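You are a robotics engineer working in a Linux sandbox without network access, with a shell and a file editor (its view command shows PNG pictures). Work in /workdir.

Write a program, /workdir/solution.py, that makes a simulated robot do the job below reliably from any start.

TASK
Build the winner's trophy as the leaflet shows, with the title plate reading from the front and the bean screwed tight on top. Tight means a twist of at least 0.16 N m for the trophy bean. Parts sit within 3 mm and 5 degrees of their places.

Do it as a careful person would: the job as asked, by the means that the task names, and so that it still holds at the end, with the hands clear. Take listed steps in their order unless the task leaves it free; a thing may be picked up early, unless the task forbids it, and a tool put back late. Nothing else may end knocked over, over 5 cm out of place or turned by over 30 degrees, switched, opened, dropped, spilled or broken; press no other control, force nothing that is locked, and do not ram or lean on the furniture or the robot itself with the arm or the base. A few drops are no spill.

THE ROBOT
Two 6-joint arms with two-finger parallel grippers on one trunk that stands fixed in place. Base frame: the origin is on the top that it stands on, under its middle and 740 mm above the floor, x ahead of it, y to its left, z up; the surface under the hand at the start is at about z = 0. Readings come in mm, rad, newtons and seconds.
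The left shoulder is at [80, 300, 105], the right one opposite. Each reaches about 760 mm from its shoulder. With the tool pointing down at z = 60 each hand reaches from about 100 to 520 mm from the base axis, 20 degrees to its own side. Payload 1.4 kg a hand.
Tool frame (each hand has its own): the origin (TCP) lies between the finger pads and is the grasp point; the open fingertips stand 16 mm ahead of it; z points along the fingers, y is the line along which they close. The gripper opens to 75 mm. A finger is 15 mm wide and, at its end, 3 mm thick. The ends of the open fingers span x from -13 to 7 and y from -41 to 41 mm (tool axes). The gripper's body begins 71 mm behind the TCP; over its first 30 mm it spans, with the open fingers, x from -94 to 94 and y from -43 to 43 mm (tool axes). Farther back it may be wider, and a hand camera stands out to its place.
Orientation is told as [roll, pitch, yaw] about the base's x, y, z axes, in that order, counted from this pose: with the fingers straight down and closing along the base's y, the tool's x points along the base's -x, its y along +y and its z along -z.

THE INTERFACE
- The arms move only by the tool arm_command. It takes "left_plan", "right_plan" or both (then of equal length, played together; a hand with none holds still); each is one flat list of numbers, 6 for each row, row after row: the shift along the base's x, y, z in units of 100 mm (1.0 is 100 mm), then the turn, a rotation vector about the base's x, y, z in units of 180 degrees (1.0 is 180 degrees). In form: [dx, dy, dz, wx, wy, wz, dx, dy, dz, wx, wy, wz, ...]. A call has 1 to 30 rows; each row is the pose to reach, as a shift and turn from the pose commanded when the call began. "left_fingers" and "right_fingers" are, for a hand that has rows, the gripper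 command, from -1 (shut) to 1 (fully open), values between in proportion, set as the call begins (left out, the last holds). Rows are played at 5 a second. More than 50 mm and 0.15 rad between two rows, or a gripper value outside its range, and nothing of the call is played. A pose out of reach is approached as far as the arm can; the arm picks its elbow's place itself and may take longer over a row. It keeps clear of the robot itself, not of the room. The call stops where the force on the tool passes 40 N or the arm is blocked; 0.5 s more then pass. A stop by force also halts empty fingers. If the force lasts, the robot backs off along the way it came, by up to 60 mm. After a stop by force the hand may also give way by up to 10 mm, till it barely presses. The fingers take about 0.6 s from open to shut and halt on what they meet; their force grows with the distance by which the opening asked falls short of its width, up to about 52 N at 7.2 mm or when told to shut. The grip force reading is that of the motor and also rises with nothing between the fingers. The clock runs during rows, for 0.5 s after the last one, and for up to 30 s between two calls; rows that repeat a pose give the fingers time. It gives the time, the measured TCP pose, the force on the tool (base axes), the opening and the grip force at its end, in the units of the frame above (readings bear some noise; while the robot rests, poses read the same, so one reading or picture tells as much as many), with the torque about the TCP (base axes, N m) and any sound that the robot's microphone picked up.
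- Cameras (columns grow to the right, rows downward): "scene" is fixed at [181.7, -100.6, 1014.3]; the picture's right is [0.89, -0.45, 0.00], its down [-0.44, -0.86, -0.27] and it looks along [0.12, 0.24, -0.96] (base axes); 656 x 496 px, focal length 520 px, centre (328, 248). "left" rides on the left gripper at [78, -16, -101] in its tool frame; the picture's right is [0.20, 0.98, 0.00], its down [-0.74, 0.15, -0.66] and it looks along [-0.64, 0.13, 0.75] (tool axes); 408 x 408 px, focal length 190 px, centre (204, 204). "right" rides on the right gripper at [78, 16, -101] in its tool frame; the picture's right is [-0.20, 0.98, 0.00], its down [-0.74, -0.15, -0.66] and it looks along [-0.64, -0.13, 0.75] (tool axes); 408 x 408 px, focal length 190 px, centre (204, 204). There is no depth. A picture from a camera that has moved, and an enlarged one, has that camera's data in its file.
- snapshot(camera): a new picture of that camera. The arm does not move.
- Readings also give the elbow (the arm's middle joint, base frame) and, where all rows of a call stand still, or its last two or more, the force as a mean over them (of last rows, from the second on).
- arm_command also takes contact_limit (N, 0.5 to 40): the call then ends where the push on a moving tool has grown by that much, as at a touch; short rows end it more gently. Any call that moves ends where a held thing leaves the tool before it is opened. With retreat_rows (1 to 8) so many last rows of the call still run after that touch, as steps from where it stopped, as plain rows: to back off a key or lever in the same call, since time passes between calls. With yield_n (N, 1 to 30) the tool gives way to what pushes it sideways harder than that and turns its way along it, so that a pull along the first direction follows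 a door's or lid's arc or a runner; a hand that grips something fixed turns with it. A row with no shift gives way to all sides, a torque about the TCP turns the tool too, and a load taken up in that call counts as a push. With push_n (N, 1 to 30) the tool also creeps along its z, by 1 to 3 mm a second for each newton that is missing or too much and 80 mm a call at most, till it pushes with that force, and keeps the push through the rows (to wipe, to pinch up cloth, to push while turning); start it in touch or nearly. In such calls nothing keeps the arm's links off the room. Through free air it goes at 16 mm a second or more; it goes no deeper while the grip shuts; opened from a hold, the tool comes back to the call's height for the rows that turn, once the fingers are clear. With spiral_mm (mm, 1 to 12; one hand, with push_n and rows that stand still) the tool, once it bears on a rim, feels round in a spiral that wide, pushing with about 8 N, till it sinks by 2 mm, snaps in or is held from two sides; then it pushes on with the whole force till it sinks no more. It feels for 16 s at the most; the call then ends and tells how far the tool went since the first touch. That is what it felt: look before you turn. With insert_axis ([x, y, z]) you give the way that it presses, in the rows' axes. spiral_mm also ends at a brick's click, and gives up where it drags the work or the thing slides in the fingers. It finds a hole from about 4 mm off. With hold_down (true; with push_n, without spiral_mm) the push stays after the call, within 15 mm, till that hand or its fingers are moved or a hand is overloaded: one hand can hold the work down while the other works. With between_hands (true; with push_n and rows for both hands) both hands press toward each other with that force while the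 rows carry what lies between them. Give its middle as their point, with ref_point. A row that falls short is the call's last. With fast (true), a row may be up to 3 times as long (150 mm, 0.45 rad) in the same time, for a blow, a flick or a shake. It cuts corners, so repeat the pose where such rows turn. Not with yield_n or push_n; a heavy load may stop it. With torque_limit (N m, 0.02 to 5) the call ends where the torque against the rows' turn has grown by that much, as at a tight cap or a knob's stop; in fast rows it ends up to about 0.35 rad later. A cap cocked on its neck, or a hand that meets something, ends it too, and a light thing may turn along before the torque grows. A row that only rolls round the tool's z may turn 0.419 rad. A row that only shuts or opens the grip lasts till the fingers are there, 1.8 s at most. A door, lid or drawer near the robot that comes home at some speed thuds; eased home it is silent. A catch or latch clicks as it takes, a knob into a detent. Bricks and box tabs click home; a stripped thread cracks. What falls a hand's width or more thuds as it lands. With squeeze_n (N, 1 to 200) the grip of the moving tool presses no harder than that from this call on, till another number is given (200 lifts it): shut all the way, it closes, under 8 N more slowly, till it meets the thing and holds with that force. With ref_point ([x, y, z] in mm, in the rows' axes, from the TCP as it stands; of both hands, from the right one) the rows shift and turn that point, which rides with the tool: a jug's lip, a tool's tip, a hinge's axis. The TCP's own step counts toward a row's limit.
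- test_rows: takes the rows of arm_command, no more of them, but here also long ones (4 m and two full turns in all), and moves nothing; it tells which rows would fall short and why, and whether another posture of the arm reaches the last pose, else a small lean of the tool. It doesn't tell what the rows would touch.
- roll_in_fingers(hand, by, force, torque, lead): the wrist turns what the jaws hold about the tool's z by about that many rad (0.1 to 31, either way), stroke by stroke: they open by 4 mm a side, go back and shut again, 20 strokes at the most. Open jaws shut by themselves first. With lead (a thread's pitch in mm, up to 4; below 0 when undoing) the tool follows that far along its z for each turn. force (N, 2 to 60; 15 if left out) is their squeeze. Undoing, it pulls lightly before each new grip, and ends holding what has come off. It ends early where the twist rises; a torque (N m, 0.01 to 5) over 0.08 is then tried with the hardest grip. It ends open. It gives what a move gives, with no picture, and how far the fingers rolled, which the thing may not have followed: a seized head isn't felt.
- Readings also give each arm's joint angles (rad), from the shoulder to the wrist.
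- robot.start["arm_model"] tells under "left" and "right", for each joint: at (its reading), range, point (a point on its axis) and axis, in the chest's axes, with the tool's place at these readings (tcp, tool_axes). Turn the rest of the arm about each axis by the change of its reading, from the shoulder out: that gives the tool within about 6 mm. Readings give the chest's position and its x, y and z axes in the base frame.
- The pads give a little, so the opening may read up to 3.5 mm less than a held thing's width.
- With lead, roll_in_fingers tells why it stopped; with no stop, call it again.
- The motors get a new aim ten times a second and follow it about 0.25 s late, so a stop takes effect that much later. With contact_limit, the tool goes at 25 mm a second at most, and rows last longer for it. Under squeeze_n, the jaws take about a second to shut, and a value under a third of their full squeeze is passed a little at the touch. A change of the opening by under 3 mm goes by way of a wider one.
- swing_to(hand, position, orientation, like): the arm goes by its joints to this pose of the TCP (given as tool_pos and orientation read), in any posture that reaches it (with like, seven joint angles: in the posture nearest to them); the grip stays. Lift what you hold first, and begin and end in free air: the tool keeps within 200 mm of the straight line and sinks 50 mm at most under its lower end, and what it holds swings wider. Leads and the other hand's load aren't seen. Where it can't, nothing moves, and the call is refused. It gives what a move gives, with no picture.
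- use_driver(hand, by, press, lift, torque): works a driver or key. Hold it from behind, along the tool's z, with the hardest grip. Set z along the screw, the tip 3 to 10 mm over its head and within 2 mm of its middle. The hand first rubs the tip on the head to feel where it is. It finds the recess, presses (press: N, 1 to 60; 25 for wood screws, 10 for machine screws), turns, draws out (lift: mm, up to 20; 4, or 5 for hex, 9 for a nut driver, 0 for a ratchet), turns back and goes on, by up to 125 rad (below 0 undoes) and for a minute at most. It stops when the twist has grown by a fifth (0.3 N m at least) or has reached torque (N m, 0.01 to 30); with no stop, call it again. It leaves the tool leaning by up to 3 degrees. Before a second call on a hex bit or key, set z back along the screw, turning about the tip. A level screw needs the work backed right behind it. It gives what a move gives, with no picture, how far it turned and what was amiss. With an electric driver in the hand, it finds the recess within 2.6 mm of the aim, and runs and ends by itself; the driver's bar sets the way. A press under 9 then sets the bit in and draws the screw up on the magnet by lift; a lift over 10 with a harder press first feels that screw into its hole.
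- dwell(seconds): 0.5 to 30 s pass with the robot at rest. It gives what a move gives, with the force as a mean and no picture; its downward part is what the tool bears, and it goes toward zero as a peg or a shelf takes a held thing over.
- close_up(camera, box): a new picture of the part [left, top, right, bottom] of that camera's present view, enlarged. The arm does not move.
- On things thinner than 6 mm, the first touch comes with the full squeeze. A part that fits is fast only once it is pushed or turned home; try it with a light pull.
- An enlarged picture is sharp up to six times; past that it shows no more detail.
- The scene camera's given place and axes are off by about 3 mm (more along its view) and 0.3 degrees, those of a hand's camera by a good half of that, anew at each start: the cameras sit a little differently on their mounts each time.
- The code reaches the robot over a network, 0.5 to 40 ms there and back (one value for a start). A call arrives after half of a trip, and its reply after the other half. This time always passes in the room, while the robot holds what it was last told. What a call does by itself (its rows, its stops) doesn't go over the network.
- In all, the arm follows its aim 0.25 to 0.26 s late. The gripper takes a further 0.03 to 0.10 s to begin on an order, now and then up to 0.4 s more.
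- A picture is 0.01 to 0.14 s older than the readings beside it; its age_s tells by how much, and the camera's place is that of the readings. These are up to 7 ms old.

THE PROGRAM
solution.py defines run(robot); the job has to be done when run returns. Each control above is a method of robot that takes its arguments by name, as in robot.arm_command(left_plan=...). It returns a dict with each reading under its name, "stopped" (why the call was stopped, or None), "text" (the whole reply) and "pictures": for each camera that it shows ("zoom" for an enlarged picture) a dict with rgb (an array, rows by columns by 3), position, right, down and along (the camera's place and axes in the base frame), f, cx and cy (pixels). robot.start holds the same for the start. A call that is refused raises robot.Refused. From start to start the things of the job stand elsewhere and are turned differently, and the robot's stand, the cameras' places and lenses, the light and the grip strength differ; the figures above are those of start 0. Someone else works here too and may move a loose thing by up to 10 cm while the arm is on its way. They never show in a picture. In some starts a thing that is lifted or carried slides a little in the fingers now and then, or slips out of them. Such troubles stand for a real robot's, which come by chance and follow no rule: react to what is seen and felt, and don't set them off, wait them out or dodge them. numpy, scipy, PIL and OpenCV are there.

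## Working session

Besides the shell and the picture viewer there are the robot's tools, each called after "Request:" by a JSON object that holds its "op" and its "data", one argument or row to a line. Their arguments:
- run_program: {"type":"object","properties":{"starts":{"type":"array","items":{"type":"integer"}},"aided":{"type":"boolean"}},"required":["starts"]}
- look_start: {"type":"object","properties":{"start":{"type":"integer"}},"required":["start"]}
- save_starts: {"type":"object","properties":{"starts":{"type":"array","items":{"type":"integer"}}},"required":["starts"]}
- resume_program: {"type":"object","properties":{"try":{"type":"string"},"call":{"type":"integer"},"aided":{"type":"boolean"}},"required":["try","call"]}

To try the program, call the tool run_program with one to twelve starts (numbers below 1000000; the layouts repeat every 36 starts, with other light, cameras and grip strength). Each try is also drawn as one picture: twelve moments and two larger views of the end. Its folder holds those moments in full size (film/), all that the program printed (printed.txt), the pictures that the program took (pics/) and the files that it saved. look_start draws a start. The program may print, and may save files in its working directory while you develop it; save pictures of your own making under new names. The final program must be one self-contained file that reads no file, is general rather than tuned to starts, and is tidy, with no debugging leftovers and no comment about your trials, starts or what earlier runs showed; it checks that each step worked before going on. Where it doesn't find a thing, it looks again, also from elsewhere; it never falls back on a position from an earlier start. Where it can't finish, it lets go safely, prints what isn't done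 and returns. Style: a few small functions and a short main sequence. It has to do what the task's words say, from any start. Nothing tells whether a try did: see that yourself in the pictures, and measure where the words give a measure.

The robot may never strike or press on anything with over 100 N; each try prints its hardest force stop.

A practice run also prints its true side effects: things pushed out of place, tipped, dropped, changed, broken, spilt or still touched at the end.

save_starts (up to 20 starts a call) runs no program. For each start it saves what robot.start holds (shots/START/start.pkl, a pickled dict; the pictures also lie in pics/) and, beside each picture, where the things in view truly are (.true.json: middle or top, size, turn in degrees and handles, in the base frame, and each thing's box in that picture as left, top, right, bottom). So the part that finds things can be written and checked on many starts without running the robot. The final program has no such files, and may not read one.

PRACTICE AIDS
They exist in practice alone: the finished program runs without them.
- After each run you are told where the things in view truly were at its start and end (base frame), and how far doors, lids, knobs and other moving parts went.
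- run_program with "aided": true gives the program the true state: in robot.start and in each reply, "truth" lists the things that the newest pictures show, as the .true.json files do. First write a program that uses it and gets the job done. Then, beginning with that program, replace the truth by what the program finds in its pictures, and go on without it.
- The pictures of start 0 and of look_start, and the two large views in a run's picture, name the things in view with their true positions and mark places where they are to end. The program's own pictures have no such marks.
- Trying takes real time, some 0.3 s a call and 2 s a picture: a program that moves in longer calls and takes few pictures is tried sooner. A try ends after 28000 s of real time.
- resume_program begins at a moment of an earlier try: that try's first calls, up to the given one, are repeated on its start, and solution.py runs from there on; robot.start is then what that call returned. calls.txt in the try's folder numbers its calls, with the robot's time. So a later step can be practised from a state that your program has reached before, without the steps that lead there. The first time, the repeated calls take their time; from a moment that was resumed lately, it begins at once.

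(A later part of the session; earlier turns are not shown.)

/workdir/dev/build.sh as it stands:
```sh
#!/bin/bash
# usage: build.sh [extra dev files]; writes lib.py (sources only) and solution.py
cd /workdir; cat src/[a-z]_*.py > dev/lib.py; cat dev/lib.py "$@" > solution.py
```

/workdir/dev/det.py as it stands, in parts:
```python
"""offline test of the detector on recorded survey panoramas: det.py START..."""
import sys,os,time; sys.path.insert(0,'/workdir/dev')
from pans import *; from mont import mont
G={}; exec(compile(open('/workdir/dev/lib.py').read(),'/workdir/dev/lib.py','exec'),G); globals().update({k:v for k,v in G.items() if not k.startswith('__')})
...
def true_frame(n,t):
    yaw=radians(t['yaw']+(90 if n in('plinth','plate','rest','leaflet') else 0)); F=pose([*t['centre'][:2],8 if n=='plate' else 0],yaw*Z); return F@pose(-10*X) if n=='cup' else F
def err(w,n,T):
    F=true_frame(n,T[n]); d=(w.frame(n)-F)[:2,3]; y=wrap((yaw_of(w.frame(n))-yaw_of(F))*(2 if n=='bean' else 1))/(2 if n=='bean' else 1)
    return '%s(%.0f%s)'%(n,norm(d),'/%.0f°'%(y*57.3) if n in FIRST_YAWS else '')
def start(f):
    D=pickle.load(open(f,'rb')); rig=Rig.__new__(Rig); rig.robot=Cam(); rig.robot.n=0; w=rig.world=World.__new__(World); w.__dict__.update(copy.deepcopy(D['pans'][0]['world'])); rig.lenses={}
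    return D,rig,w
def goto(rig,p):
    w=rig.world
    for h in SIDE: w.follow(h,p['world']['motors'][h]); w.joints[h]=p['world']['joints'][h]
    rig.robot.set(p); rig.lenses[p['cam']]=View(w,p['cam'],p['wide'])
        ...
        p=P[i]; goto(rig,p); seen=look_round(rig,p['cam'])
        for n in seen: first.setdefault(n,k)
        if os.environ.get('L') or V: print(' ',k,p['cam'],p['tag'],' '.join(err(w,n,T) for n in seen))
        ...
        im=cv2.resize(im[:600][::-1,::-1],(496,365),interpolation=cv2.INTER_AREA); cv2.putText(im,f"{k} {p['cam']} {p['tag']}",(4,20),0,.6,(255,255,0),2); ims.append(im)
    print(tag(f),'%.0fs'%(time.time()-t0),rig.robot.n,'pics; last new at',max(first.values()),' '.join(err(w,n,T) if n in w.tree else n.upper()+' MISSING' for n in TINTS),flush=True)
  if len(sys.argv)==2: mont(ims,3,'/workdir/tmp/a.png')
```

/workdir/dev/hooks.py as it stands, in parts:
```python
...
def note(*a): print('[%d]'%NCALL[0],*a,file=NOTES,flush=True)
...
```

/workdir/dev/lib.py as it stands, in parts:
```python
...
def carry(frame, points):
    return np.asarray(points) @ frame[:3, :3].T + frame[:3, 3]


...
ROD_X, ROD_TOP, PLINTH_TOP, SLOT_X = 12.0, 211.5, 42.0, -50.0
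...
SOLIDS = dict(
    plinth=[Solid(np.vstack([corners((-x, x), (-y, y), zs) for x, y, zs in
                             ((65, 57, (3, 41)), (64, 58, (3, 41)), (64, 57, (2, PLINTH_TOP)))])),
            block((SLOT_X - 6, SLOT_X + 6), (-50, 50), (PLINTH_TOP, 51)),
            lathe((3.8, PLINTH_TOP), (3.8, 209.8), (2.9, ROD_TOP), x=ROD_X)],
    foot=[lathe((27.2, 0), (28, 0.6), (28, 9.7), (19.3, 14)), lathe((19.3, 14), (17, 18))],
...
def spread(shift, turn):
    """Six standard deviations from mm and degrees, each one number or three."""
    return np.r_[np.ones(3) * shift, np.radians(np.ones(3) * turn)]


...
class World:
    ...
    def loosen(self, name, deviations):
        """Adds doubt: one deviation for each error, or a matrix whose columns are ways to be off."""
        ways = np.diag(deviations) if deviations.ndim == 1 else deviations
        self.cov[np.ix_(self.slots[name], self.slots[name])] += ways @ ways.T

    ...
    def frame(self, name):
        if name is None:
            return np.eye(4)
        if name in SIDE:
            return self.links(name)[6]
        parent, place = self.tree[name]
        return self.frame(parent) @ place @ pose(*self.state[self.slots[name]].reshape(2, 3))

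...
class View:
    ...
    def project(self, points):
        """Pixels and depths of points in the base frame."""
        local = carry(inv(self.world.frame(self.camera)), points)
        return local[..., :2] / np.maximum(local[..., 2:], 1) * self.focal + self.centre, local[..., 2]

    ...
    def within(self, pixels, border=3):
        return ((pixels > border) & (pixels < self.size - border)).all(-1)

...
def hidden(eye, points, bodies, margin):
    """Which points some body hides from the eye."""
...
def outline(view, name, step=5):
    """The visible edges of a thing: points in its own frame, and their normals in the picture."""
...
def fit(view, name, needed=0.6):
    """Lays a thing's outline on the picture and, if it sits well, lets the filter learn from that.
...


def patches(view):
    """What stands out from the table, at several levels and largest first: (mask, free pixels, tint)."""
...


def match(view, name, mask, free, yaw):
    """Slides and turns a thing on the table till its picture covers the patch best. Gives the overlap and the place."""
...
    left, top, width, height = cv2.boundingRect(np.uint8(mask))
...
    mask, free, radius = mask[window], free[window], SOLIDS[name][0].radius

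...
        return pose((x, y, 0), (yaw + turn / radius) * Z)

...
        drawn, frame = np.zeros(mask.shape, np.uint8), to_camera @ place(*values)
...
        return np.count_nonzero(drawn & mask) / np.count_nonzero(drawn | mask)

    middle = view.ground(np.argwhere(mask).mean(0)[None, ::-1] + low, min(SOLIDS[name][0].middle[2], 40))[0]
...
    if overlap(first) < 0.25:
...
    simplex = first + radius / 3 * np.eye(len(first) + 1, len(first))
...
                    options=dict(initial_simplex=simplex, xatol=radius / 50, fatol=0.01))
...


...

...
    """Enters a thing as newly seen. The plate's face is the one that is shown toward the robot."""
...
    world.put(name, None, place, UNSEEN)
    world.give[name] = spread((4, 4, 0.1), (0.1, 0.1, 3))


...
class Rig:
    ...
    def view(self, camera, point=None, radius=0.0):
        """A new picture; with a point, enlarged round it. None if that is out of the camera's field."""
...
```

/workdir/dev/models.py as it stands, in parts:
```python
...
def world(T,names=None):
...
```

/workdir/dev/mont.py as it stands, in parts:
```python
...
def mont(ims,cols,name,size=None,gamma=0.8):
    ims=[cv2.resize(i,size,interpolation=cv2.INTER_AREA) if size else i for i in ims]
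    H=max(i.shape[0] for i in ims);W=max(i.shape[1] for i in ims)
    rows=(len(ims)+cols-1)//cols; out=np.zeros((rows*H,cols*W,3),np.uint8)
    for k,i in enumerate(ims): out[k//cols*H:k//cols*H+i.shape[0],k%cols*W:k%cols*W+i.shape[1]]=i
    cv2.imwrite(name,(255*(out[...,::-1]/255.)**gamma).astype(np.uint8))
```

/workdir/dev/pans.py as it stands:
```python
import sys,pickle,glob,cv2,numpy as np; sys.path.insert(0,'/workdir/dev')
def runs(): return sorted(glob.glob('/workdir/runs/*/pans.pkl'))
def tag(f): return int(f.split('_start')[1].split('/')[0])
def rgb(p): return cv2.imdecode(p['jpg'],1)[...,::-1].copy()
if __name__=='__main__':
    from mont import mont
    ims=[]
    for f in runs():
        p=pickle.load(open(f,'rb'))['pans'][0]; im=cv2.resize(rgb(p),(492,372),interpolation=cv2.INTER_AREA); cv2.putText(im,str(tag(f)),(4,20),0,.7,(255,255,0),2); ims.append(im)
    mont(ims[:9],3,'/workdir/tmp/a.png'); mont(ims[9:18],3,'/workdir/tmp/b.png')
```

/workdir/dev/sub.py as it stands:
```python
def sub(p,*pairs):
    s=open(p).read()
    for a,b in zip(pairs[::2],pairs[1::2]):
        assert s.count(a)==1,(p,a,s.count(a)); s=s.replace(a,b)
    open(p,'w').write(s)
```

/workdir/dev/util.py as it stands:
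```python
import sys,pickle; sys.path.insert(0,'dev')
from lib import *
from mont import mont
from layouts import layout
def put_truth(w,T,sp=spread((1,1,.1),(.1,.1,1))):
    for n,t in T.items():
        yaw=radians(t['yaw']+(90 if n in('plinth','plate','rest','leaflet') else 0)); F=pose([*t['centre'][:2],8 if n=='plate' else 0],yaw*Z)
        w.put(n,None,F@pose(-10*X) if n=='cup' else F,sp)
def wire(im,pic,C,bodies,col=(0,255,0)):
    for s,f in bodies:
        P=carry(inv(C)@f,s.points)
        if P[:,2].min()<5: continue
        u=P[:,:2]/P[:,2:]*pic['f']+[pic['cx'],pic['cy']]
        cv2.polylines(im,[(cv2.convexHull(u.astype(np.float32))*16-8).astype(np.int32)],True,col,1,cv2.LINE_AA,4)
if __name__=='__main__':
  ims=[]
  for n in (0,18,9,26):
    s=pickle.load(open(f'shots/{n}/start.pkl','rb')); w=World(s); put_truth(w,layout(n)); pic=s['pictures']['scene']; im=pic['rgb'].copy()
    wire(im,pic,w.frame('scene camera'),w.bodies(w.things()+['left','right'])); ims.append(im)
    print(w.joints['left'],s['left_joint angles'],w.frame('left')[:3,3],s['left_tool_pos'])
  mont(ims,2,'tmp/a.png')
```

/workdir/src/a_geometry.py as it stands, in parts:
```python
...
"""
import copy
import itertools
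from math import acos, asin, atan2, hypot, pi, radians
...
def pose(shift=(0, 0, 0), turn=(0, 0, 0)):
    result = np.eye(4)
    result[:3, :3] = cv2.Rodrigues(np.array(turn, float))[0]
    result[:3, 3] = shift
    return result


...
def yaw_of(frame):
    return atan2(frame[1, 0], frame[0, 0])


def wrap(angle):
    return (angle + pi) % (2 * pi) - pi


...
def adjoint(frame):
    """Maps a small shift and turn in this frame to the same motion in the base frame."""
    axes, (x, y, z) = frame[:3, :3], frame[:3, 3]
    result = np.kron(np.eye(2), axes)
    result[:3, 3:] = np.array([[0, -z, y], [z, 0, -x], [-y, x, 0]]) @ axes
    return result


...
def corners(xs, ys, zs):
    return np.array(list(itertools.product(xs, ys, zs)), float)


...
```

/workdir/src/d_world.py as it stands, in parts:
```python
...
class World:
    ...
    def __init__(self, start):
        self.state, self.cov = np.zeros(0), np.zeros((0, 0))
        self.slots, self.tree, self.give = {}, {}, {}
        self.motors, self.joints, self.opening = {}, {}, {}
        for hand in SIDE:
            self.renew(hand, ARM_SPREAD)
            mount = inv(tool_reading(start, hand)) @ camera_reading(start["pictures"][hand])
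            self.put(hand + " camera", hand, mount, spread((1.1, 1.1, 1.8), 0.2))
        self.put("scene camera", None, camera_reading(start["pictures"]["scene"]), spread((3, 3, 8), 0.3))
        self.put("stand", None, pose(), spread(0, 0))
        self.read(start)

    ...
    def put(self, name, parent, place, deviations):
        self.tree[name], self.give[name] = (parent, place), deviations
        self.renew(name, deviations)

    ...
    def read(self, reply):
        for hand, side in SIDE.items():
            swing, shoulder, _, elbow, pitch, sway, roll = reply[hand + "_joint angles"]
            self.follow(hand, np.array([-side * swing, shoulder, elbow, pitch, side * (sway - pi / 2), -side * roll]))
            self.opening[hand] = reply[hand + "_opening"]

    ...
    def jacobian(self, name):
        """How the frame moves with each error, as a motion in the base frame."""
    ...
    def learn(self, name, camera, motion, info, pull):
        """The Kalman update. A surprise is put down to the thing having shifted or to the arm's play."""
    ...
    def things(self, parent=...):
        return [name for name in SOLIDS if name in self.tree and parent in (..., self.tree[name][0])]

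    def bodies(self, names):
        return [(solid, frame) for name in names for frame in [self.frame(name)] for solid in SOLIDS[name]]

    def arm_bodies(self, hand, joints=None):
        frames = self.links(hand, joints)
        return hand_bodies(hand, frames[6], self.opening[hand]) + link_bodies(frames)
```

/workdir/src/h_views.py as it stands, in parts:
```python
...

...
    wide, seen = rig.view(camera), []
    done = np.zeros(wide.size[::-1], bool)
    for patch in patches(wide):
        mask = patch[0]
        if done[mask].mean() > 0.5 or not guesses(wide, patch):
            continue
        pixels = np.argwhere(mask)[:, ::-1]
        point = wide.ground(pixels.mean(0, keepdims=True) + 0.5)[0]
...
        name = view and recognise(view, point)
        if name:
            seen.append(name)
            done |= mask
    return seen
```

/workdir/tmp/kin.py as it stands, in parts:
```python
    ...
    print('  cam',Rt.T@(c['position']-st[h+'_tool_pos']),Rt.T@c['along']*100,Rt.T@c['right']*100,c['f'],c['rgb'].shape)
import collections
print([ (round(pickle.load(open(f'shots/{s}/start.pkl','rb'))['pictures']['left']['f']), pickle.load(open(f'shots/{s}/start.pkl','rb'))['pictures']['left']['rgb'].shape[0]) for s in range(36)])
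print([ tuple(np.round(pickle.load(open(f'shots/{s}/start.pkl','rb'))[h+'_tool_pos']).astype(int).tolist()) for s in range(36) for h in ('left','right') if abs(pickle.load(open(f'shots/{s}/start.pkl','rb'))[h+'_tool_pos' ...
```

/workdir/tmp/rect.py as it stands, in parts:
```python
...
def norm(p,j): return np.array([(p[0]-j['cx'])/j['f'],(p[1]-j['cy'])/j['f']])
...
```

```bash
cd /workdir; export OMP_NUM_THREADS=1; (V=1 python dev/det.py 65 62 | grep -v 'tried $' | grep -i 'cup\|plinth\|high\|low\|sauc' | cut -c1-170 > tmp/d1.txt & V=1 python dev/det.py 42 | grep -v 'tried $' | grep -i 'cup\|plinth\|high\|low' | cut -c1-170; wait); head -42 tmp/d1.txt | grep -v '^     tried plinth 0... 0.[0-3]'
```

```text
     tried saucer 0.93 0.55 0| cup 0.83 0.12 -111| cup 0.83 0.17 65| cup 0.78 0.18 -23|
     tried saucer 0.93 0.77 0| cup 0.83 0.14 -109| cup 0.83 0.09 61| cup 0.79 0.16 -23| cup 0.78 0.17 6|
     tried rest 0.81 0.36 -109| rest 0.81 0.29 72| cup 0.67 0.21 152| cup 0.67 0.10 -34| cup 0.67 0.16 2|
  0 left high-55 saucer(1) collar(7) lid(6) bean(2/4°)
     tried plinth 0.64 0.28 147| plinth 0.62 0.26 -108| plinth 0.62 0.28 -22| plinth 0.62 0.37 84|
     tried saucer 0.86 0.39 0| cup 0.81 0.25 121| cup 0.79 0.24 -41| cup 0.76 0.20 46| cup 0.75 0.16 -140|
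     tried saucer 0.86 0.39 0| cup 0.81 0.25 121| cup 0.79 0.24 -41| cup 0.76 0.20 46| cup 0.75 0.16 -140|
     tried saucer 0.86 0.39 0| cup 0.81 0.25 121| cup 0.79 0.24 -41| cup 0.76 0.19 46| cup 0.75 0.16 -140|
     tried saucer 0.85 0.47 0| cup 0.81 0.31 121| cup 0.79 0.21 -43| cup 0.76 0.25 32| cup 0.75 0.26 -140|
  1 right high-55 leaflet(56/2°) bean(41/-9°)
     tried saucer 0.88 0.72 0| cup 0.82 0.16 59| cup 0.81 0.13 -116| cup 0.76 0.17 -32| cup 0.75 0.16 129|
     tried cup 0.98 0.63 -138| cup 0.97 0.62 120| cup 0.97 0.63 58| cup 0.96 0.60 31| cup 0.94 0.58 -112|
     tried cup 0.98 0.63 -137| cup 0.97 0.62 111| cup 0.97 0.62 60| cup 0.96 0.61 26| cup 0.96 0.62 146|
     tried cup 0.98 0.61 -137| cup 0.97 0.64 113| cup 0.97 0.62 39| cup 0.97 0.63 142|
     tried cup 0.98 0.61 -137| cup 0.97 0.64 113| cup 0.97 0.62 39| cup 0.97 0.63 142|
  2 left high-10 leaflet(32/5°) rest(6/0°) saucer(8) bean(10/4°) stem(6)
     tried saucer 0.90 0.88 0| cup 0.84 0.22 138| cup 0.83 0.16 -38| cup 0.79 0.17 53| cup 0.79 0.17 -125|
  3 right high-10 saucer(7) bean(2/-12°)
     tried cup 0.96 0.65 -138| cup 0.94 0.61 45| cup 0.92 0.62 13|
     tried cup 0.96 0.65 -137| cup 0.94 0.61 46| cup 0.92 0.59 11|
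     tried cup 0.96 0.65 -137| cup 0.94 0.61 46| cup 0.92 0.59 11|
     tried cup 0.96 0.65 -137| cup 0.94 0.61 46| cup 0.92 0.59 11|
  4 left high35 rest(9/-1°) stem(9)
  5 right high35 
  6 left high80 column(5)
  7 right high80 
     tried saucer 0.94 0.82 0| cup 0.81 0.18 61| cup 0.81 0.17 -99|
  8 left low-80 foot(2) saucer(8) collar(4) lid(10)
     tried cup 0.69 0.23 76| cup 0.69 0.63 -105| rest 0.66 0.40 -28| cup 0.63 0.26 49| foot 0.60 0.39 0|
     tried cup 0.69 0.23 76| cup 0.69 0.63 -105| rest 0.66 0.40 -28| cup 0.63 0.26 49| foot 0.60 0.39 0|
     tried cup 0.69 0.23 76| cup 0.69 0.63 -105| rest 0.66 0.40 -28| cup 0.63 0.26 49| foot 0.60 0.39 0|
     tried cup 0.70 0.62 61| cup 0.70 0.54 -119| cup 0.69 0.21 95| rest 0.66 0.44 -28| foot 0.60 0.21 0|
  9 right low-80 bean(22/-12°)
  10 right low-25 lid(6) stem(6)
42 78s 69 pics; last new at 8 PLINTH MISSING leaflet(25/6°) rest(6/-0°) foot(2) column(3) collar(3) stem(6) saucer(7) CUP MISSING lid(6) bean(17/-12°)
     tried cup 0.96 0.40 33| cup 0.92 0.40 -16| cup 0.91 0.36 175|
     tried cup 0.95 0.36 34| cup 0.91 0.37 -24| cup 0.91 0.37 6| cup 0.90 0.35 174|
     tried cup 0.96 0.40 33| cup 0.92 0.39 -15| cup 0.91 0.34 177|
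     tried cup 0.96 0.40 33| cup 0.92 0.39 -15| cup 0.91 0.34 177|
  0 left high-55 leaflet(9/-1°) rest(8/-1°) stem(7) column(7) bean(9/-16°) foot(10) lid(14)
     tried cup 0.97 0.55 33| cup 0.96 0.52 -132| cup 0.96 0.56 67|
     tried cup 0.97 0.55 33| cup 0.96 0.52 -132| cup 0.96 0.56 68|
     tried cup 0.97 0.55 33| cup 0.96 0.52 -132| cup 0.96 0.56 67|
     tried cup 0.97 0.55 33| cup 0.96 0.52 -132| cup 0.96 0.56 67|
  1 right high-55 rest(6/1°) stem(4)
     tried cup 0.97 0.57 35| cup 0.92 0.57 -28| cup 0.91 0.51 152|
     tried cup 0.97 0.57 34| cup 0.93 0.57 -22| cup 0.92 0.58 4| cup 0.92 0.56 -65| cup 0.91 0.53 152|
     tried cup 0.97 0.58 33| cup 0.92 0.54 -28| cup 0.91 0.52 153| cup 0.90 0.59 -70|
     tried cup 0.97 0.58 33| cup 0.92 0.54 -28| cup 0.91 0.52 153| cup 0.90 0.59 -70|
  2 left high-10 
  3 right high-10 leaflet(8/1°) lid(8) foot(6) collar(7)
  4 left high35 
     tried plinth 0.80 0.51 175| plinth 0.78 0.79 -5| foot 0.68 0.00 0| rest 0.68 0.00 -85| rest 0.67 0.00 96|
  5 right high35 plinth(387/-2°) lid(8)
  6 left high80 
  7 right high80 
     tried cup 0.98 0.49 34| cup 0.97 0.46 -21| cup 0.96 0.41 162| cup 0.96 0.43 -50|
     tried cup 0.97 0.51 34| cup 0.96 0.50 -28| cup 0.96 0.42 167| cup 0.95 0.52 -57|
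     tried cup 0.97 0.51 34| cup 0.96 0.50 -28| cup 0.96 0.42 167| cup 0.95 0.52 -57|
     tried cup 0.98 0.49 34| cup 0.97 0.48 -20| cup 0.96 0.47 -50| cup 0.96 0.40 168|
  8 left low-80 stem(5)
     tried cup 0.96 0.36 33| cup 0.91 0.43 -19| cup 0.90 0.41 -51| cup 0.90 0.38 155|
     tried cup 0.96 0.45 33| cup 0.91 0.42 -21| cup 0.91 0.43 6| cup 0.90 0.42 -70| cup 0.90 0.36 156|
     tried cup 0.96 0.45 33| cup 0.91 0.42 -21| cup 0.91 0.43 6| cup 0.90 0.42 -70| cup 0.90 0.36 156|
     tried cup 0.96 0.45 33| cup 0.91 0.42 -21| cup 0.91 0.43 6| cup 0.90 0.42 -70| cup 0.90 0.36 156|
  9 left low-25 rest(3/-1°)
     tried cup 0.60 0.22 121| foot 0.59 0.00 0| cup 0.59 0.25 52| cup 0.56 0.30 -141| cup 0.55 0.26 -108|
  10 right low-80 column(5) stem(5)
     tried plinth 0.61 0.49 174| plinth 0.60 0.89 0|
  11 right low-25 plinth(7/0°) lid(7) bean(7/6°)
62 79s 75 pics; last new at 5 plinth(7/0°) leaflet(6/1°) rest(4/-0°) foot(7) column(4) collar(7) stem(5) SAUCER MISSING CUP MISSING lid(7) bean(7/6°)
     tried cup 0.73 0.27 38| cup 0.73 0.38 -141| cup 0.66 0.41 -37| cup 0.65 0.36 143| cup 0.65 0.32 -92|
     tried cup 0.73 0.27 38| cup 0.73 0.38 -141| cup 0.66 0.41 -37| cup 0.65 0.36 143| cup 0.65 0.32 -92|
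     tried cup 0.73 0.27 38| cup 0.73 0.38 -141| cup 0.66 0.41 -37| cup 0.65 0.36 143| cup 0.65 0.32 -92|
     tried cup 0.73 0.27 38| cup 0.73 0.38 -141| cup 0.66 0.41 -37| cup 0.65 0.36 143| cup 0.65 0.32 -92|
```

View /workdir/tmp/a.png

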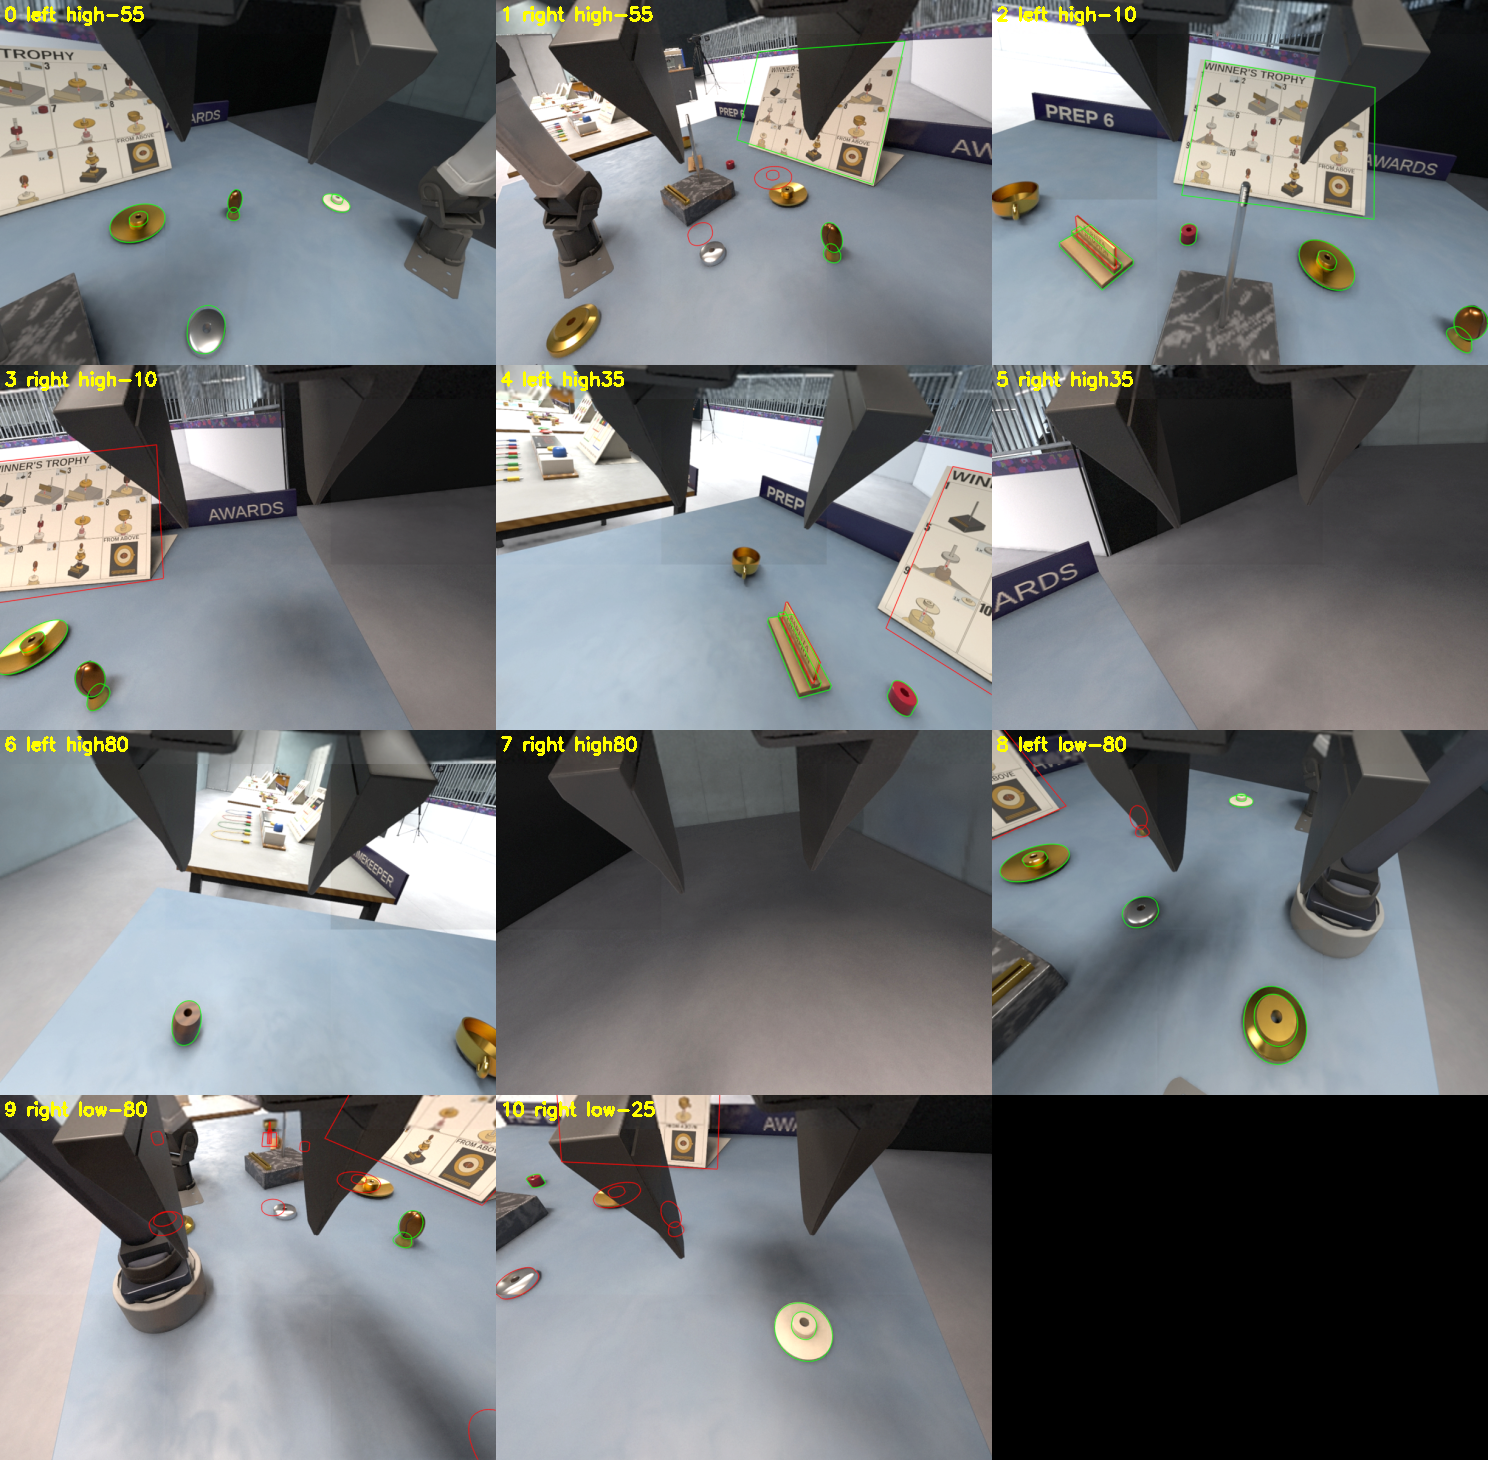

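```bash
cd /workdir; export OMP_NUM_THREADS=1; cat > dev/det2.py <<'EOF'
"""show trial fits: det2.py NAME START..."""
import sys; sys.path.insert(0,'/workdir/dev')
from det import *
name=sys.argv[1]; ims=[]; _t=G['trial']; last=[None]
def trial(view,n,place):
    if n==name and view is not last[0]:
        last[0]=view; v=copy.copy(view); v.world=copy.deepcopy(view.world); G['book_found'](v.world,n,place); v.world.loosen(n,spread((0,0,8),(1.5,1.5,0))); s=fit(v,n,0) or 0; im=v.rgb.copy(); sp,_=outline(v,n,7)
        for p in v.project(carry(v.world.frame(n),sp))[0]: cv2.circle(im,(int(p[0]*16-8),int(p[1]*16-8)),20,(0,255,0),-1,cv2.LINE_AA,4)
        im=im[::-1,::-1].copy(); cv2.putText(im,'%s %.2f f%.0f'%(CUR,s,v.focal),(4,24),0,.8,(255,255,0),2)
        if not ims or ims[-1][0]!=CUR: ims.append((CUR,im))
    return _t(view,n,place)
G['trial']=trial
for f in runs():
    if '/030_' in f and str(tag(f)) in sys.argv[2:]:
        D,rig,w=start(f); P=D['pans']
        for i in [0,4,1,5,2]: CUR='%d/%d'%(tag(f),i); goto(rig,P[i]); look_round(rig,P[i]['cam'])
mont([cv2.resize(i,(370,370)) for _,i in ims[:12]],4,'/workdir/tmp/a.png',gamma=.7)
EOF
python dev/det2.py cup 62 42 54 61
```

```text
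(no output)
```

View /workdir/tmp/a.png

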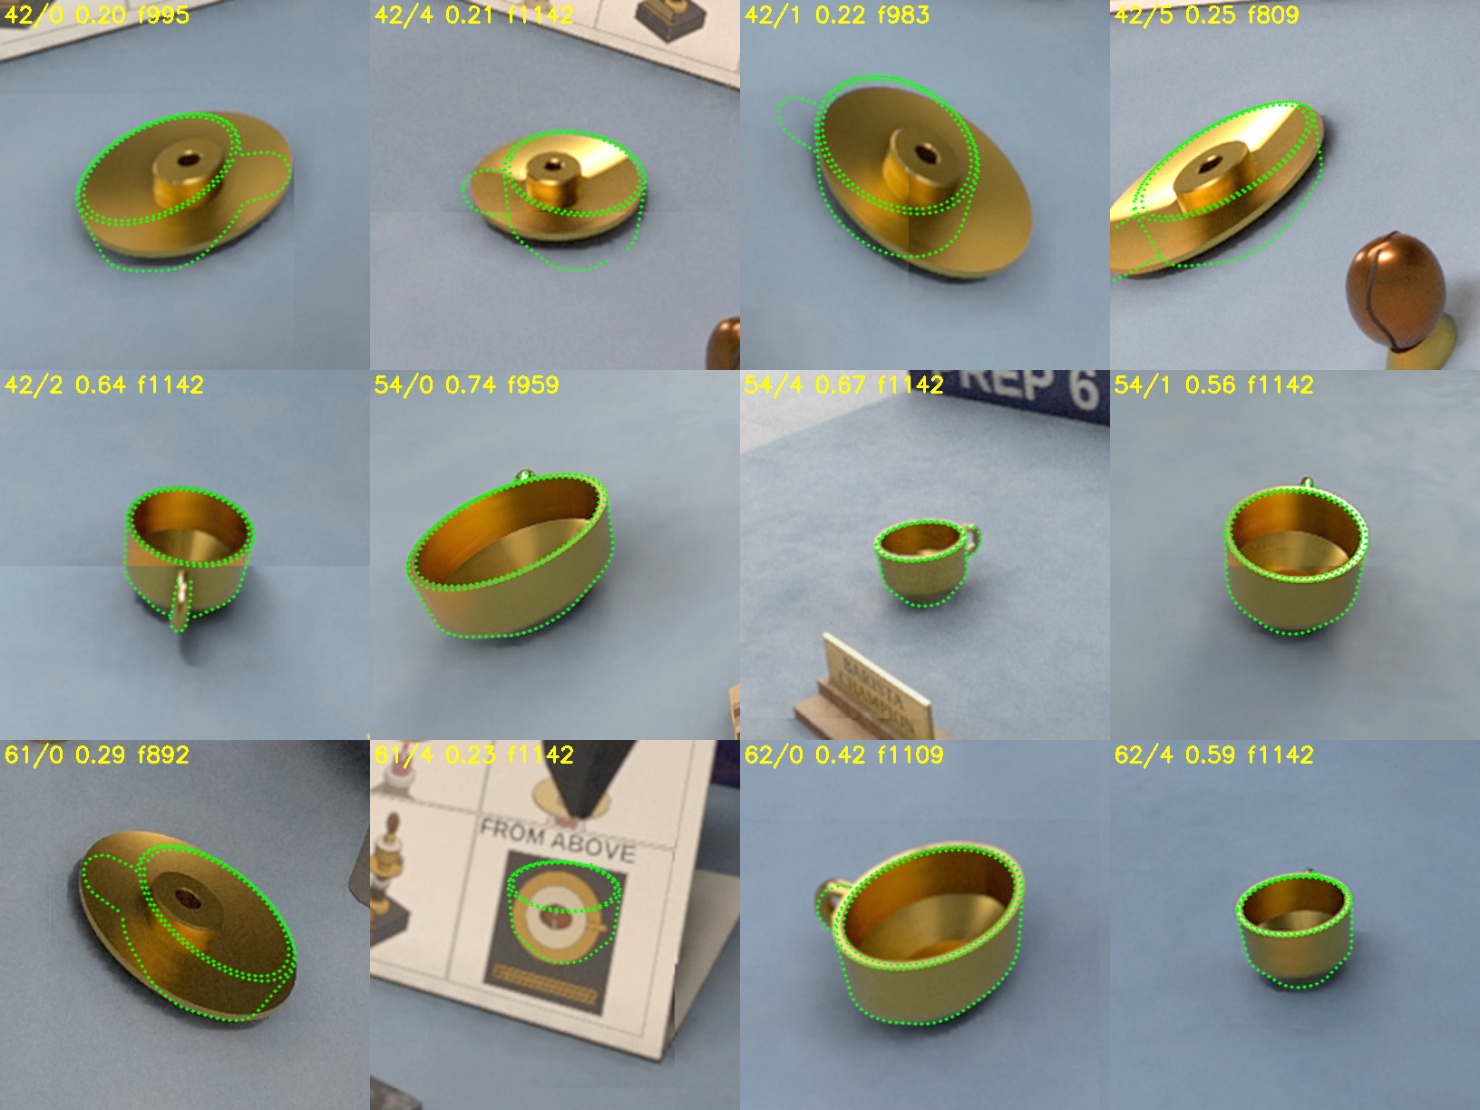

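```bash
cd /workdir; export OMP_NUM_THREADS=1; cat > src/f_recognising.py <<'EOF'
# ---------------------------------------------------------------- recognising things

# Warmth, redness and lightness, as logarithms counted from the blue of the table.
TINTS = dict(plinth=(0.23, 0, -0.5), leaflet=(0.36, 0, 0.4), rest=(0.9, -0.2, -0.3), foot=(1.2, -0.6, -0.4),
             column=(0.55, 0.1, -0.6), collar=(0.2, 0, -0.1), stem=(1.0, 1.1, -0.6), saucer=(1.2, -0.6, -0.3),
             cup=(1.4, -0.6, -0.7), lid=(0.42, -0.05, 0.5), bean=(1.1, -0.15, -0.9))
FIRST_YAWS = dict(plinth=np.arange(4) * pi / 2, leaflet=[0], rest=[-0.8, 0, 0.8], cup=np.arange(8) * pi / 4,
                  bean=np.arange(3) * pi / 3)
SLOT_RAILS = corners((SLOT_X - 4, SLOT_X + 4), np.linspace(-45, 45, 7), (50,))
Guess = collections.namedtuple("Guess", "score name place in_sight")


class Segments:
    """What stands out from the table in one picture, as patches at several levels of contrast, largest first."""

    def __init__(self, view):
        self.view, self.free, self.patches = view, self.open_table(view), []
        if self.free.sum() < 500:
            return
        logs = np.log(cv2.GaussianBlur(view.rgb.astype(np.float32), (0, 0), 1) + 8)
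        self.tints = logs @ np.float32([[1, 1, 1 / 3], [0, -2, 1 / 3], [-1, 1, 1 / 3]])
        sample = self.tints[self.free][::7]
        self.tints -= np.median(sample[sample[:, 0] <= np.median(sample[:, 0])], axis=0)
        contrast = (self.tints[..., 0] + 0.3 * np.clip(self.tints[..., 2], 0, 0.6)) * self.free
        for level in (0.13, 0.22, 0.4, 0.65):
            for contour in cv2.findContours(np.uint8(contrast > level), cv2.RETR_EXTERNAL, cv2.CHAIN_APPROX_SIMPLE)[0]:
                if cv2.contourArea(contour) > 30:
                    self.patches.append((cv2.drawContours(0 * np.uint8(self.free), [contour], 0, 1, -1) > 0) & self.free)
        self.patches.sort(key=lambda patch: -patch.sum())

    @staticmethod
    def open_table(view):
        """Which pixels look past the robot at the table before it."""
        world, shape = view.world, view.size[::-1] // 4
        ground = view.ground(np.indices(shape)[::-1].reshape(2, -1).T * 4.0 + 2)
        robot = world.arm_bodies("left") + world.arm_bodies("right")
        robot += world.bodies(["stand"] + world.things("left") + world.things("right"))
        free = (np.abs(ground[:, :2] - (350, 0)) < (400, 780)).all(1)
        free[free] = ~hidden(world.frame(view.camera)[:3, 3], ground[free], robot, 2.5)
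        return free.reshape(shape).repeat(4, 0).repeat(4, 1)

    def share_on(self, mask, points):
        pixels = self.view.project(points)[0]
        columns, rows = pixels[self.view.within(pixels)].astype(int).T
        return mask[rows, columns].sum() / len(points)

    def match(self, patch, name, yaw):
        """Slides and turns a thing on the table till its picture covers the patch best: the overlap and the place."""
        view, body = self.view, SOLIDS[name][0]
        shapes, to_camera = shapes_of(view.world, name), inv(view.world.frame(view.camera))
        left, top, width, height = cv2.boundingRect(np.uint8(patch))
        low = np.maximum((left - width // 2 - 4, top - height // 2 - 4), 0)
        window = np.s_[low[1]:top + 3 * height // 2 + 4, low[0]:left + 3 * width // 2 + 4]
        patch, free = patch[window], self.free[window]

        def place(x, y, turn=0.0):
            return pose((x, y, 0), (yaw + turn / body.radius) * Z)

        def overlap(values):
            drawn, frame = np.zeros(patch.shape, np.uint8), to_camera @ place(*values)
            for points in shapes:
                local = carry(frame, points)
                pixels = local[:, :2] / np.maximum(local[:, 2:], 20) * view.focal + view.centre - low - 0.5
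                cv2.fillConvexPoly(drawn, cv2.convexHull(np.int32(8 * pixels)), 1, shift=3)
            drawn = drawn.view(bool) & free
            return np.count_nonzero(drawn & patch) / np.count_nonzero(drawn | patch)

        middle = view.ground(np.argwhere(patch).mean(0)[None, ::-1] + low, min(body.middle[2], 40))[0]
        first = np.r_[middle[:2], [0] * (name in FIRST_YAWS)]
        if overlap(first) < 0.3:
            return 0.0, None
        simplex = first + body.radius / 3 * np.eye(len(first) + 1, len(first))
        best = minimize(lambda values: -overlap(values), first, method="Nelder-Mead",
                        options=dict(initial_simplex=simplex, xatol=body.radius / 50, fatol=0.01))
        return -best.fun, place(*best.x)

    def guesses(self, patch):
        """What a patch may be, by its colour and shape."""
        tint = np.median(self.tints[patch], axis=0)
        for name, usual in TINTS.items():
            leeway, base = 0.08 + 0.35 * hypot(*usual[:2]), SOLIDS[name][0].points
            oddness = norm((tint - usual) / (leeway, 0.6 * leeway, 0.5))
            for yaw in FIRST_YAWS.get(name, [0]) if oddness < 2 else []:
                overlap, place = self.match(patch, name, yaw)
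                if overlap < 0.55 or name == "leaflet" and place[0, 0] < 0.7:
                    continue
                in_sight = self.share_on(self.free, carry(place, base[base[:, 2] < 60]))
                if name == "plinth":
                    in_sight = min(1.5 * in_sight, 2 * self.share_on(self.tints[..., 0] > 0.45, carry(place, SLOT_RAILS)))
                if in_sight > 0.45:
                    yield Guess(overlap - 0.05 * oddness ** 2, name, place, in_sight)


def shapes_of(world, name):
    """The corners of a thing's bodies and of what it carries, in its own frame."""
    carried = [(solid.points, inv(world.frame(name)) @ frame) for solid, frame in world.bodies(world.things(name))]
    if name == "rest" and "plate" not in world.tree:
        carried = [(SOLIDS["plate"][0].points, pose(8 * Z))]
    return [solid.points for solid in SOLIDS[name]] + [carry(frame, points) for points, frame in carried]


def book_found(world, name, place):
    """Enters a thing as newly seen. The plate stands in its rest with its face toward the robot."""
    if name == "rest":
        place = place @ pose(turn=pi * Z * (place[0, 0] < 0))
        if "plate" not in world.tree:
            world.put("plate", "rest", pose(8 * Z), spread((0.3, 0.7, 0.2), (0.1, 1, 0.2)))
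    world.put(name, None, place, spread((4, 4, 0.1), (0.1, 0.1, 3)))
    world.loosen(name, spread((40, 40, 8), (3, 3, 4)) if name == "leaflet" else spread((40, 40, 0), (0, 0, 4)))


def pin(view, name, place):
    """Tells the filter in which direction the camera saw a thing. Gives False, and does not, if that is too far off."""
    world, point = view.world, view.world.frame(name)[:3, 3]
    across = np.linalg.svd(place[None, :3, 3] - world.frame(view.camera)[:3, 3])[2][1:] / 3
    off, doubt = across @ (place[:3, 3] - point), across @ world.doubt(name, view.camera, point) @ across.T
    turn = wrap((yaw_of(place) - yaw_of(world.frame(name))) * (2 if name in ("rest", "bean") else 1))
    if off @ inv(doubt + np.eye(2)) @ off > 16 or name in FIRST_YAWS and abs(turn) > 0.25:
        return False
    rows = np.c_[across, np.zeros((2, 3))]
    motion = adjoint(pose(-point)) @ (world.jacobian(name) - world.jacobian(view.camera))
    world.learn(name, view.camera, motion, rows.T @ rows, rows.T @ off)
    return True


def trial(view, guess):
    """How well a guess's outline fits, tried on a copy of the filter and with some freedom in distance."""
    view = copy.copy(view)
    view.world = copy.deepcopy(view.world)
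    book_found(view.world, guess.name, guess.place)
    view.world.loosen(guess.name, spread((0, 0, 6), (1, 1, 0)))
    pin(view, guess.name, guess.place)
    return fit(view, guess.name, needed=2) or 0.0


def recognise(view, point):
    """Enters the thing that an enlarged picture shows in front of a point, and gives its name.

    A thing that is not shown beyond doubt is only kept as a hunch.
    """
    world, segments, tried = view.world, Segments(view), []
    central = [patch for patch in segments.patches if segments.share_on(patch, point[None])]
    found = sorted((guess for patch in central for guess in segments.guesses(patch)), key=lambda guess: -guess.score)
    for guess in found:
        if guess.score > found[0].score - 0.15 and all(guess.name != other.name for _, other in tried):
            tried.append((guess.score + trial(view, guess), guess))
    tried.sort(key=lambda entry: -entry[0])
    note('tried',' '.join('%s %.2f %.2f %.0f s%.1f|'%(g.name,g.score,t-g.score,yaw_of(g.place)*57.3,g.in_sight) for t,g in tried))
    if not tried or tried[0][0] < 1.2:
        return None
    merit, (score, name, place, in_sight) = tried[0]
    handle_unclear = name == "cup" and any(guess.name == name and guess.score > score - 0.012
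                                           and (guess.place.T @ place)[0, 0] < 0.9 for guess in found)
    if merit < max([1.3] + [rival for rival, _ in tried[1:]]) + 0.1 or in_sight < 0.85 or handle_unclear:
        world.hunches[name] = place[:3, 3]
        return None
    if name == "leaflet" or name not in world.things(None) or not pin(view, name, place):
        book_found(world, name, place)
        pin(view, name, place)
    fit(view, name, 0.75)
    return name


EOF
python - <<'EOF'
import sys; sys.path.insert(0,'/workdir/dev')
from sub import sub
sub('src/a_geometry.py','import copy\n','import collections\nimport copy\n')
sub('src/d_world.py',"self.slots, self.tree, self.give = {}, {}, {}","self.slots, self.tree, self.give, self.hunches = {}, {}, {}, {}")
s=open('src/h_views.py').read(); s=s[:s.index('def look_round')]
s+='''def look_round(rig, camera):
    """Takes a close look at all that stands out in a camera's picture. Gives the names of the things recognised."""
    wide = rig.view(camera)
    segments, looked_at = Segments(wide), []
    for patch in segments.patches:
        if any(old[patch].mean() > 0.5 and (name or patch.sum() > 0.6 * old.sum()) for old, name in looked_at):
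            continue
        if any(segments.guesses(patch)):
            pixels = np.argwhere(patch)[:, ::-1] + 0.5
            point = wide.ground(pixels.mean(0, keepdims=True))[0]
            radius = (1.5 * np.abs(pixels - pixels.mean(0)).max() + 4) * wide.project(point)[1] / wide.focal
            view = rig.view(camera, point, radius)
            looked_at.append((patch, view and recognise(view, point)))
    return {name for _, name in looked_at if name}


'''
open('src/h_views.py','w').write(s)
sub('dev/det.py',"rig.lenses={}","rig.lenses={}; w.hunches={}","n.upper()+' MISSING'","n.upper()+(' hunch(%.0f)'%norm(w.hunches[n][:2]-T[n]['centre'][:2]) if n in w.hunches else ' MISSING')",
"        for n in seen: first","        bad=[err(w,n,T) for n in seen if norm((w.frame(n)-true_frame(n,T[n]))[:2,3])>30 or n in('cup','plinth','rest','leaflet') and abs(wrap(yaw_of(w.frame(n))-yaw_of(true_frame(n,T[n]))))>.09]\n        if bad: print('   BAD',tag(f),k,bad)\n        for n in seen: first")
EOF
dev/build.sh; (python dev/det.py 36 39 42 47 50 54 > tmp/d0.txt 2>&1 & python dev/det.py 58 61 62 65 66 69 > tmp/d1.txt 2>&1; wait); cat tmp/d0.txt tmp/d1.txt
```

```text
   BAD 36 1 ['leaflet(31/4°)']
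36 57s 80 pics; last new at 8 PLINTH MISSING leaflet(9/-3°) rest(5/0°) foot(3) column(5) collar(5) stem(4) saucer(3) cup(4/1°) lid(4) bean(3/-2°)
39 45s 73 pics; last new at 5 plinth(2/-0°) leaflet(2/1°) rest(1/-0°) foot(6) column(1) collar(4) stem(1) saucer(3) cup(2/0°) lid(3) bean(4/-10°)
   BAD 42 1 ['bean(39/-14°)', 'leaflet(56/2°)', 'stem(95)']
42 46s 67 pics; last new at 8 PLINTH hunch(411) leaflet(12/-2°) rest(7/0°) foot(5) column(5) collar(7) stem(7) saucer(5) cup(8/1°) lid(8) bean(9/0°)
47 48s 75 pics; last new at 3 PLINTH hunch(35) leaflet(15/-1°) rest(10/-0°) foot(9) column(10) collar(10) stem(9) saucer(10) cup(10/-2°) lid(10) bean(9/-8°)
50 51s 81 pics; last new at 9 plinth(4/-0°) leaflet(7/-4°) rest(4/-0°) foot(6) column(5) collar(4) stem(3) saucer(5) cup(3/-1°) LID hunch(5) bean(6/1°)
   BAD 54 0 ['leaflet(31/-0°)']
54 36s 71 pics; last new at 11 plinth(8/1°) leaflet(16/2°) rest(8/1°) foot(12) column(6) collar(9) stem(7) saucer(7) cup(9/0°) lid(8) BEAN hunch(838)
58 44s 67 pics; last new at 9 plinth(10/0°) leaflet(14/-1°) rest(10/-0°) foot(14) column(11) collar(11) stem(10) saucer(11) cup(10/-0°) lid(12) bean(14/4°)
61 44s 74 pics; last new at 9 plinth(4/0°) leaflet(5/-3°) rest(5/0°) foot(2) column(4) collar(3) stem(5) saucer(2) cup(6/4°) lid(1) bean(0/1°)
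62 38s 57 pics; last new at 3 plinth(2/0°) leaflet(4/2°) rest(2/-0°) foot(2) column(2) collar(6) stem(1) SAUCER hunch(6) cup(1/1°) lid(2) bean(1/1°)
   BAD 65 1 ['leaflet(35/7°)']
65 52s 70 pics; last new at 2 plinth(5/0°) leaflet(4/-3°) rest(9/1°) foot(3) column(4) collar(3) stem(7) saucer(4) cup(8/0°) lid(4) bean(4/-2°)
   BAD 66 1 ['leaflet(44/-4°)']
66 37s 48 pics; last new at 4 plinth(8/-1°) leaflet(6/-0°) rest(7/-0°) foot(3) column(7) collar(6) STEM MISSING saucer(5) cup(9/0°) lid(5) bean(3/2°)
   BAD 69 0 ['leaflet(83/13°)', 'saucer(34)', 'lid(50)', 'bean(38/-3°)', 'foot(46)', 'rest(36/5°)']
69 44s 71 pics; last new at 8 PLINTH hunch(4) leaflet(7/1°) rest(6/0°) foot(4) column(5) collar(7) stem(7) saucer(4) cup(5/1°) lid(4) bean(5/-4°)
```

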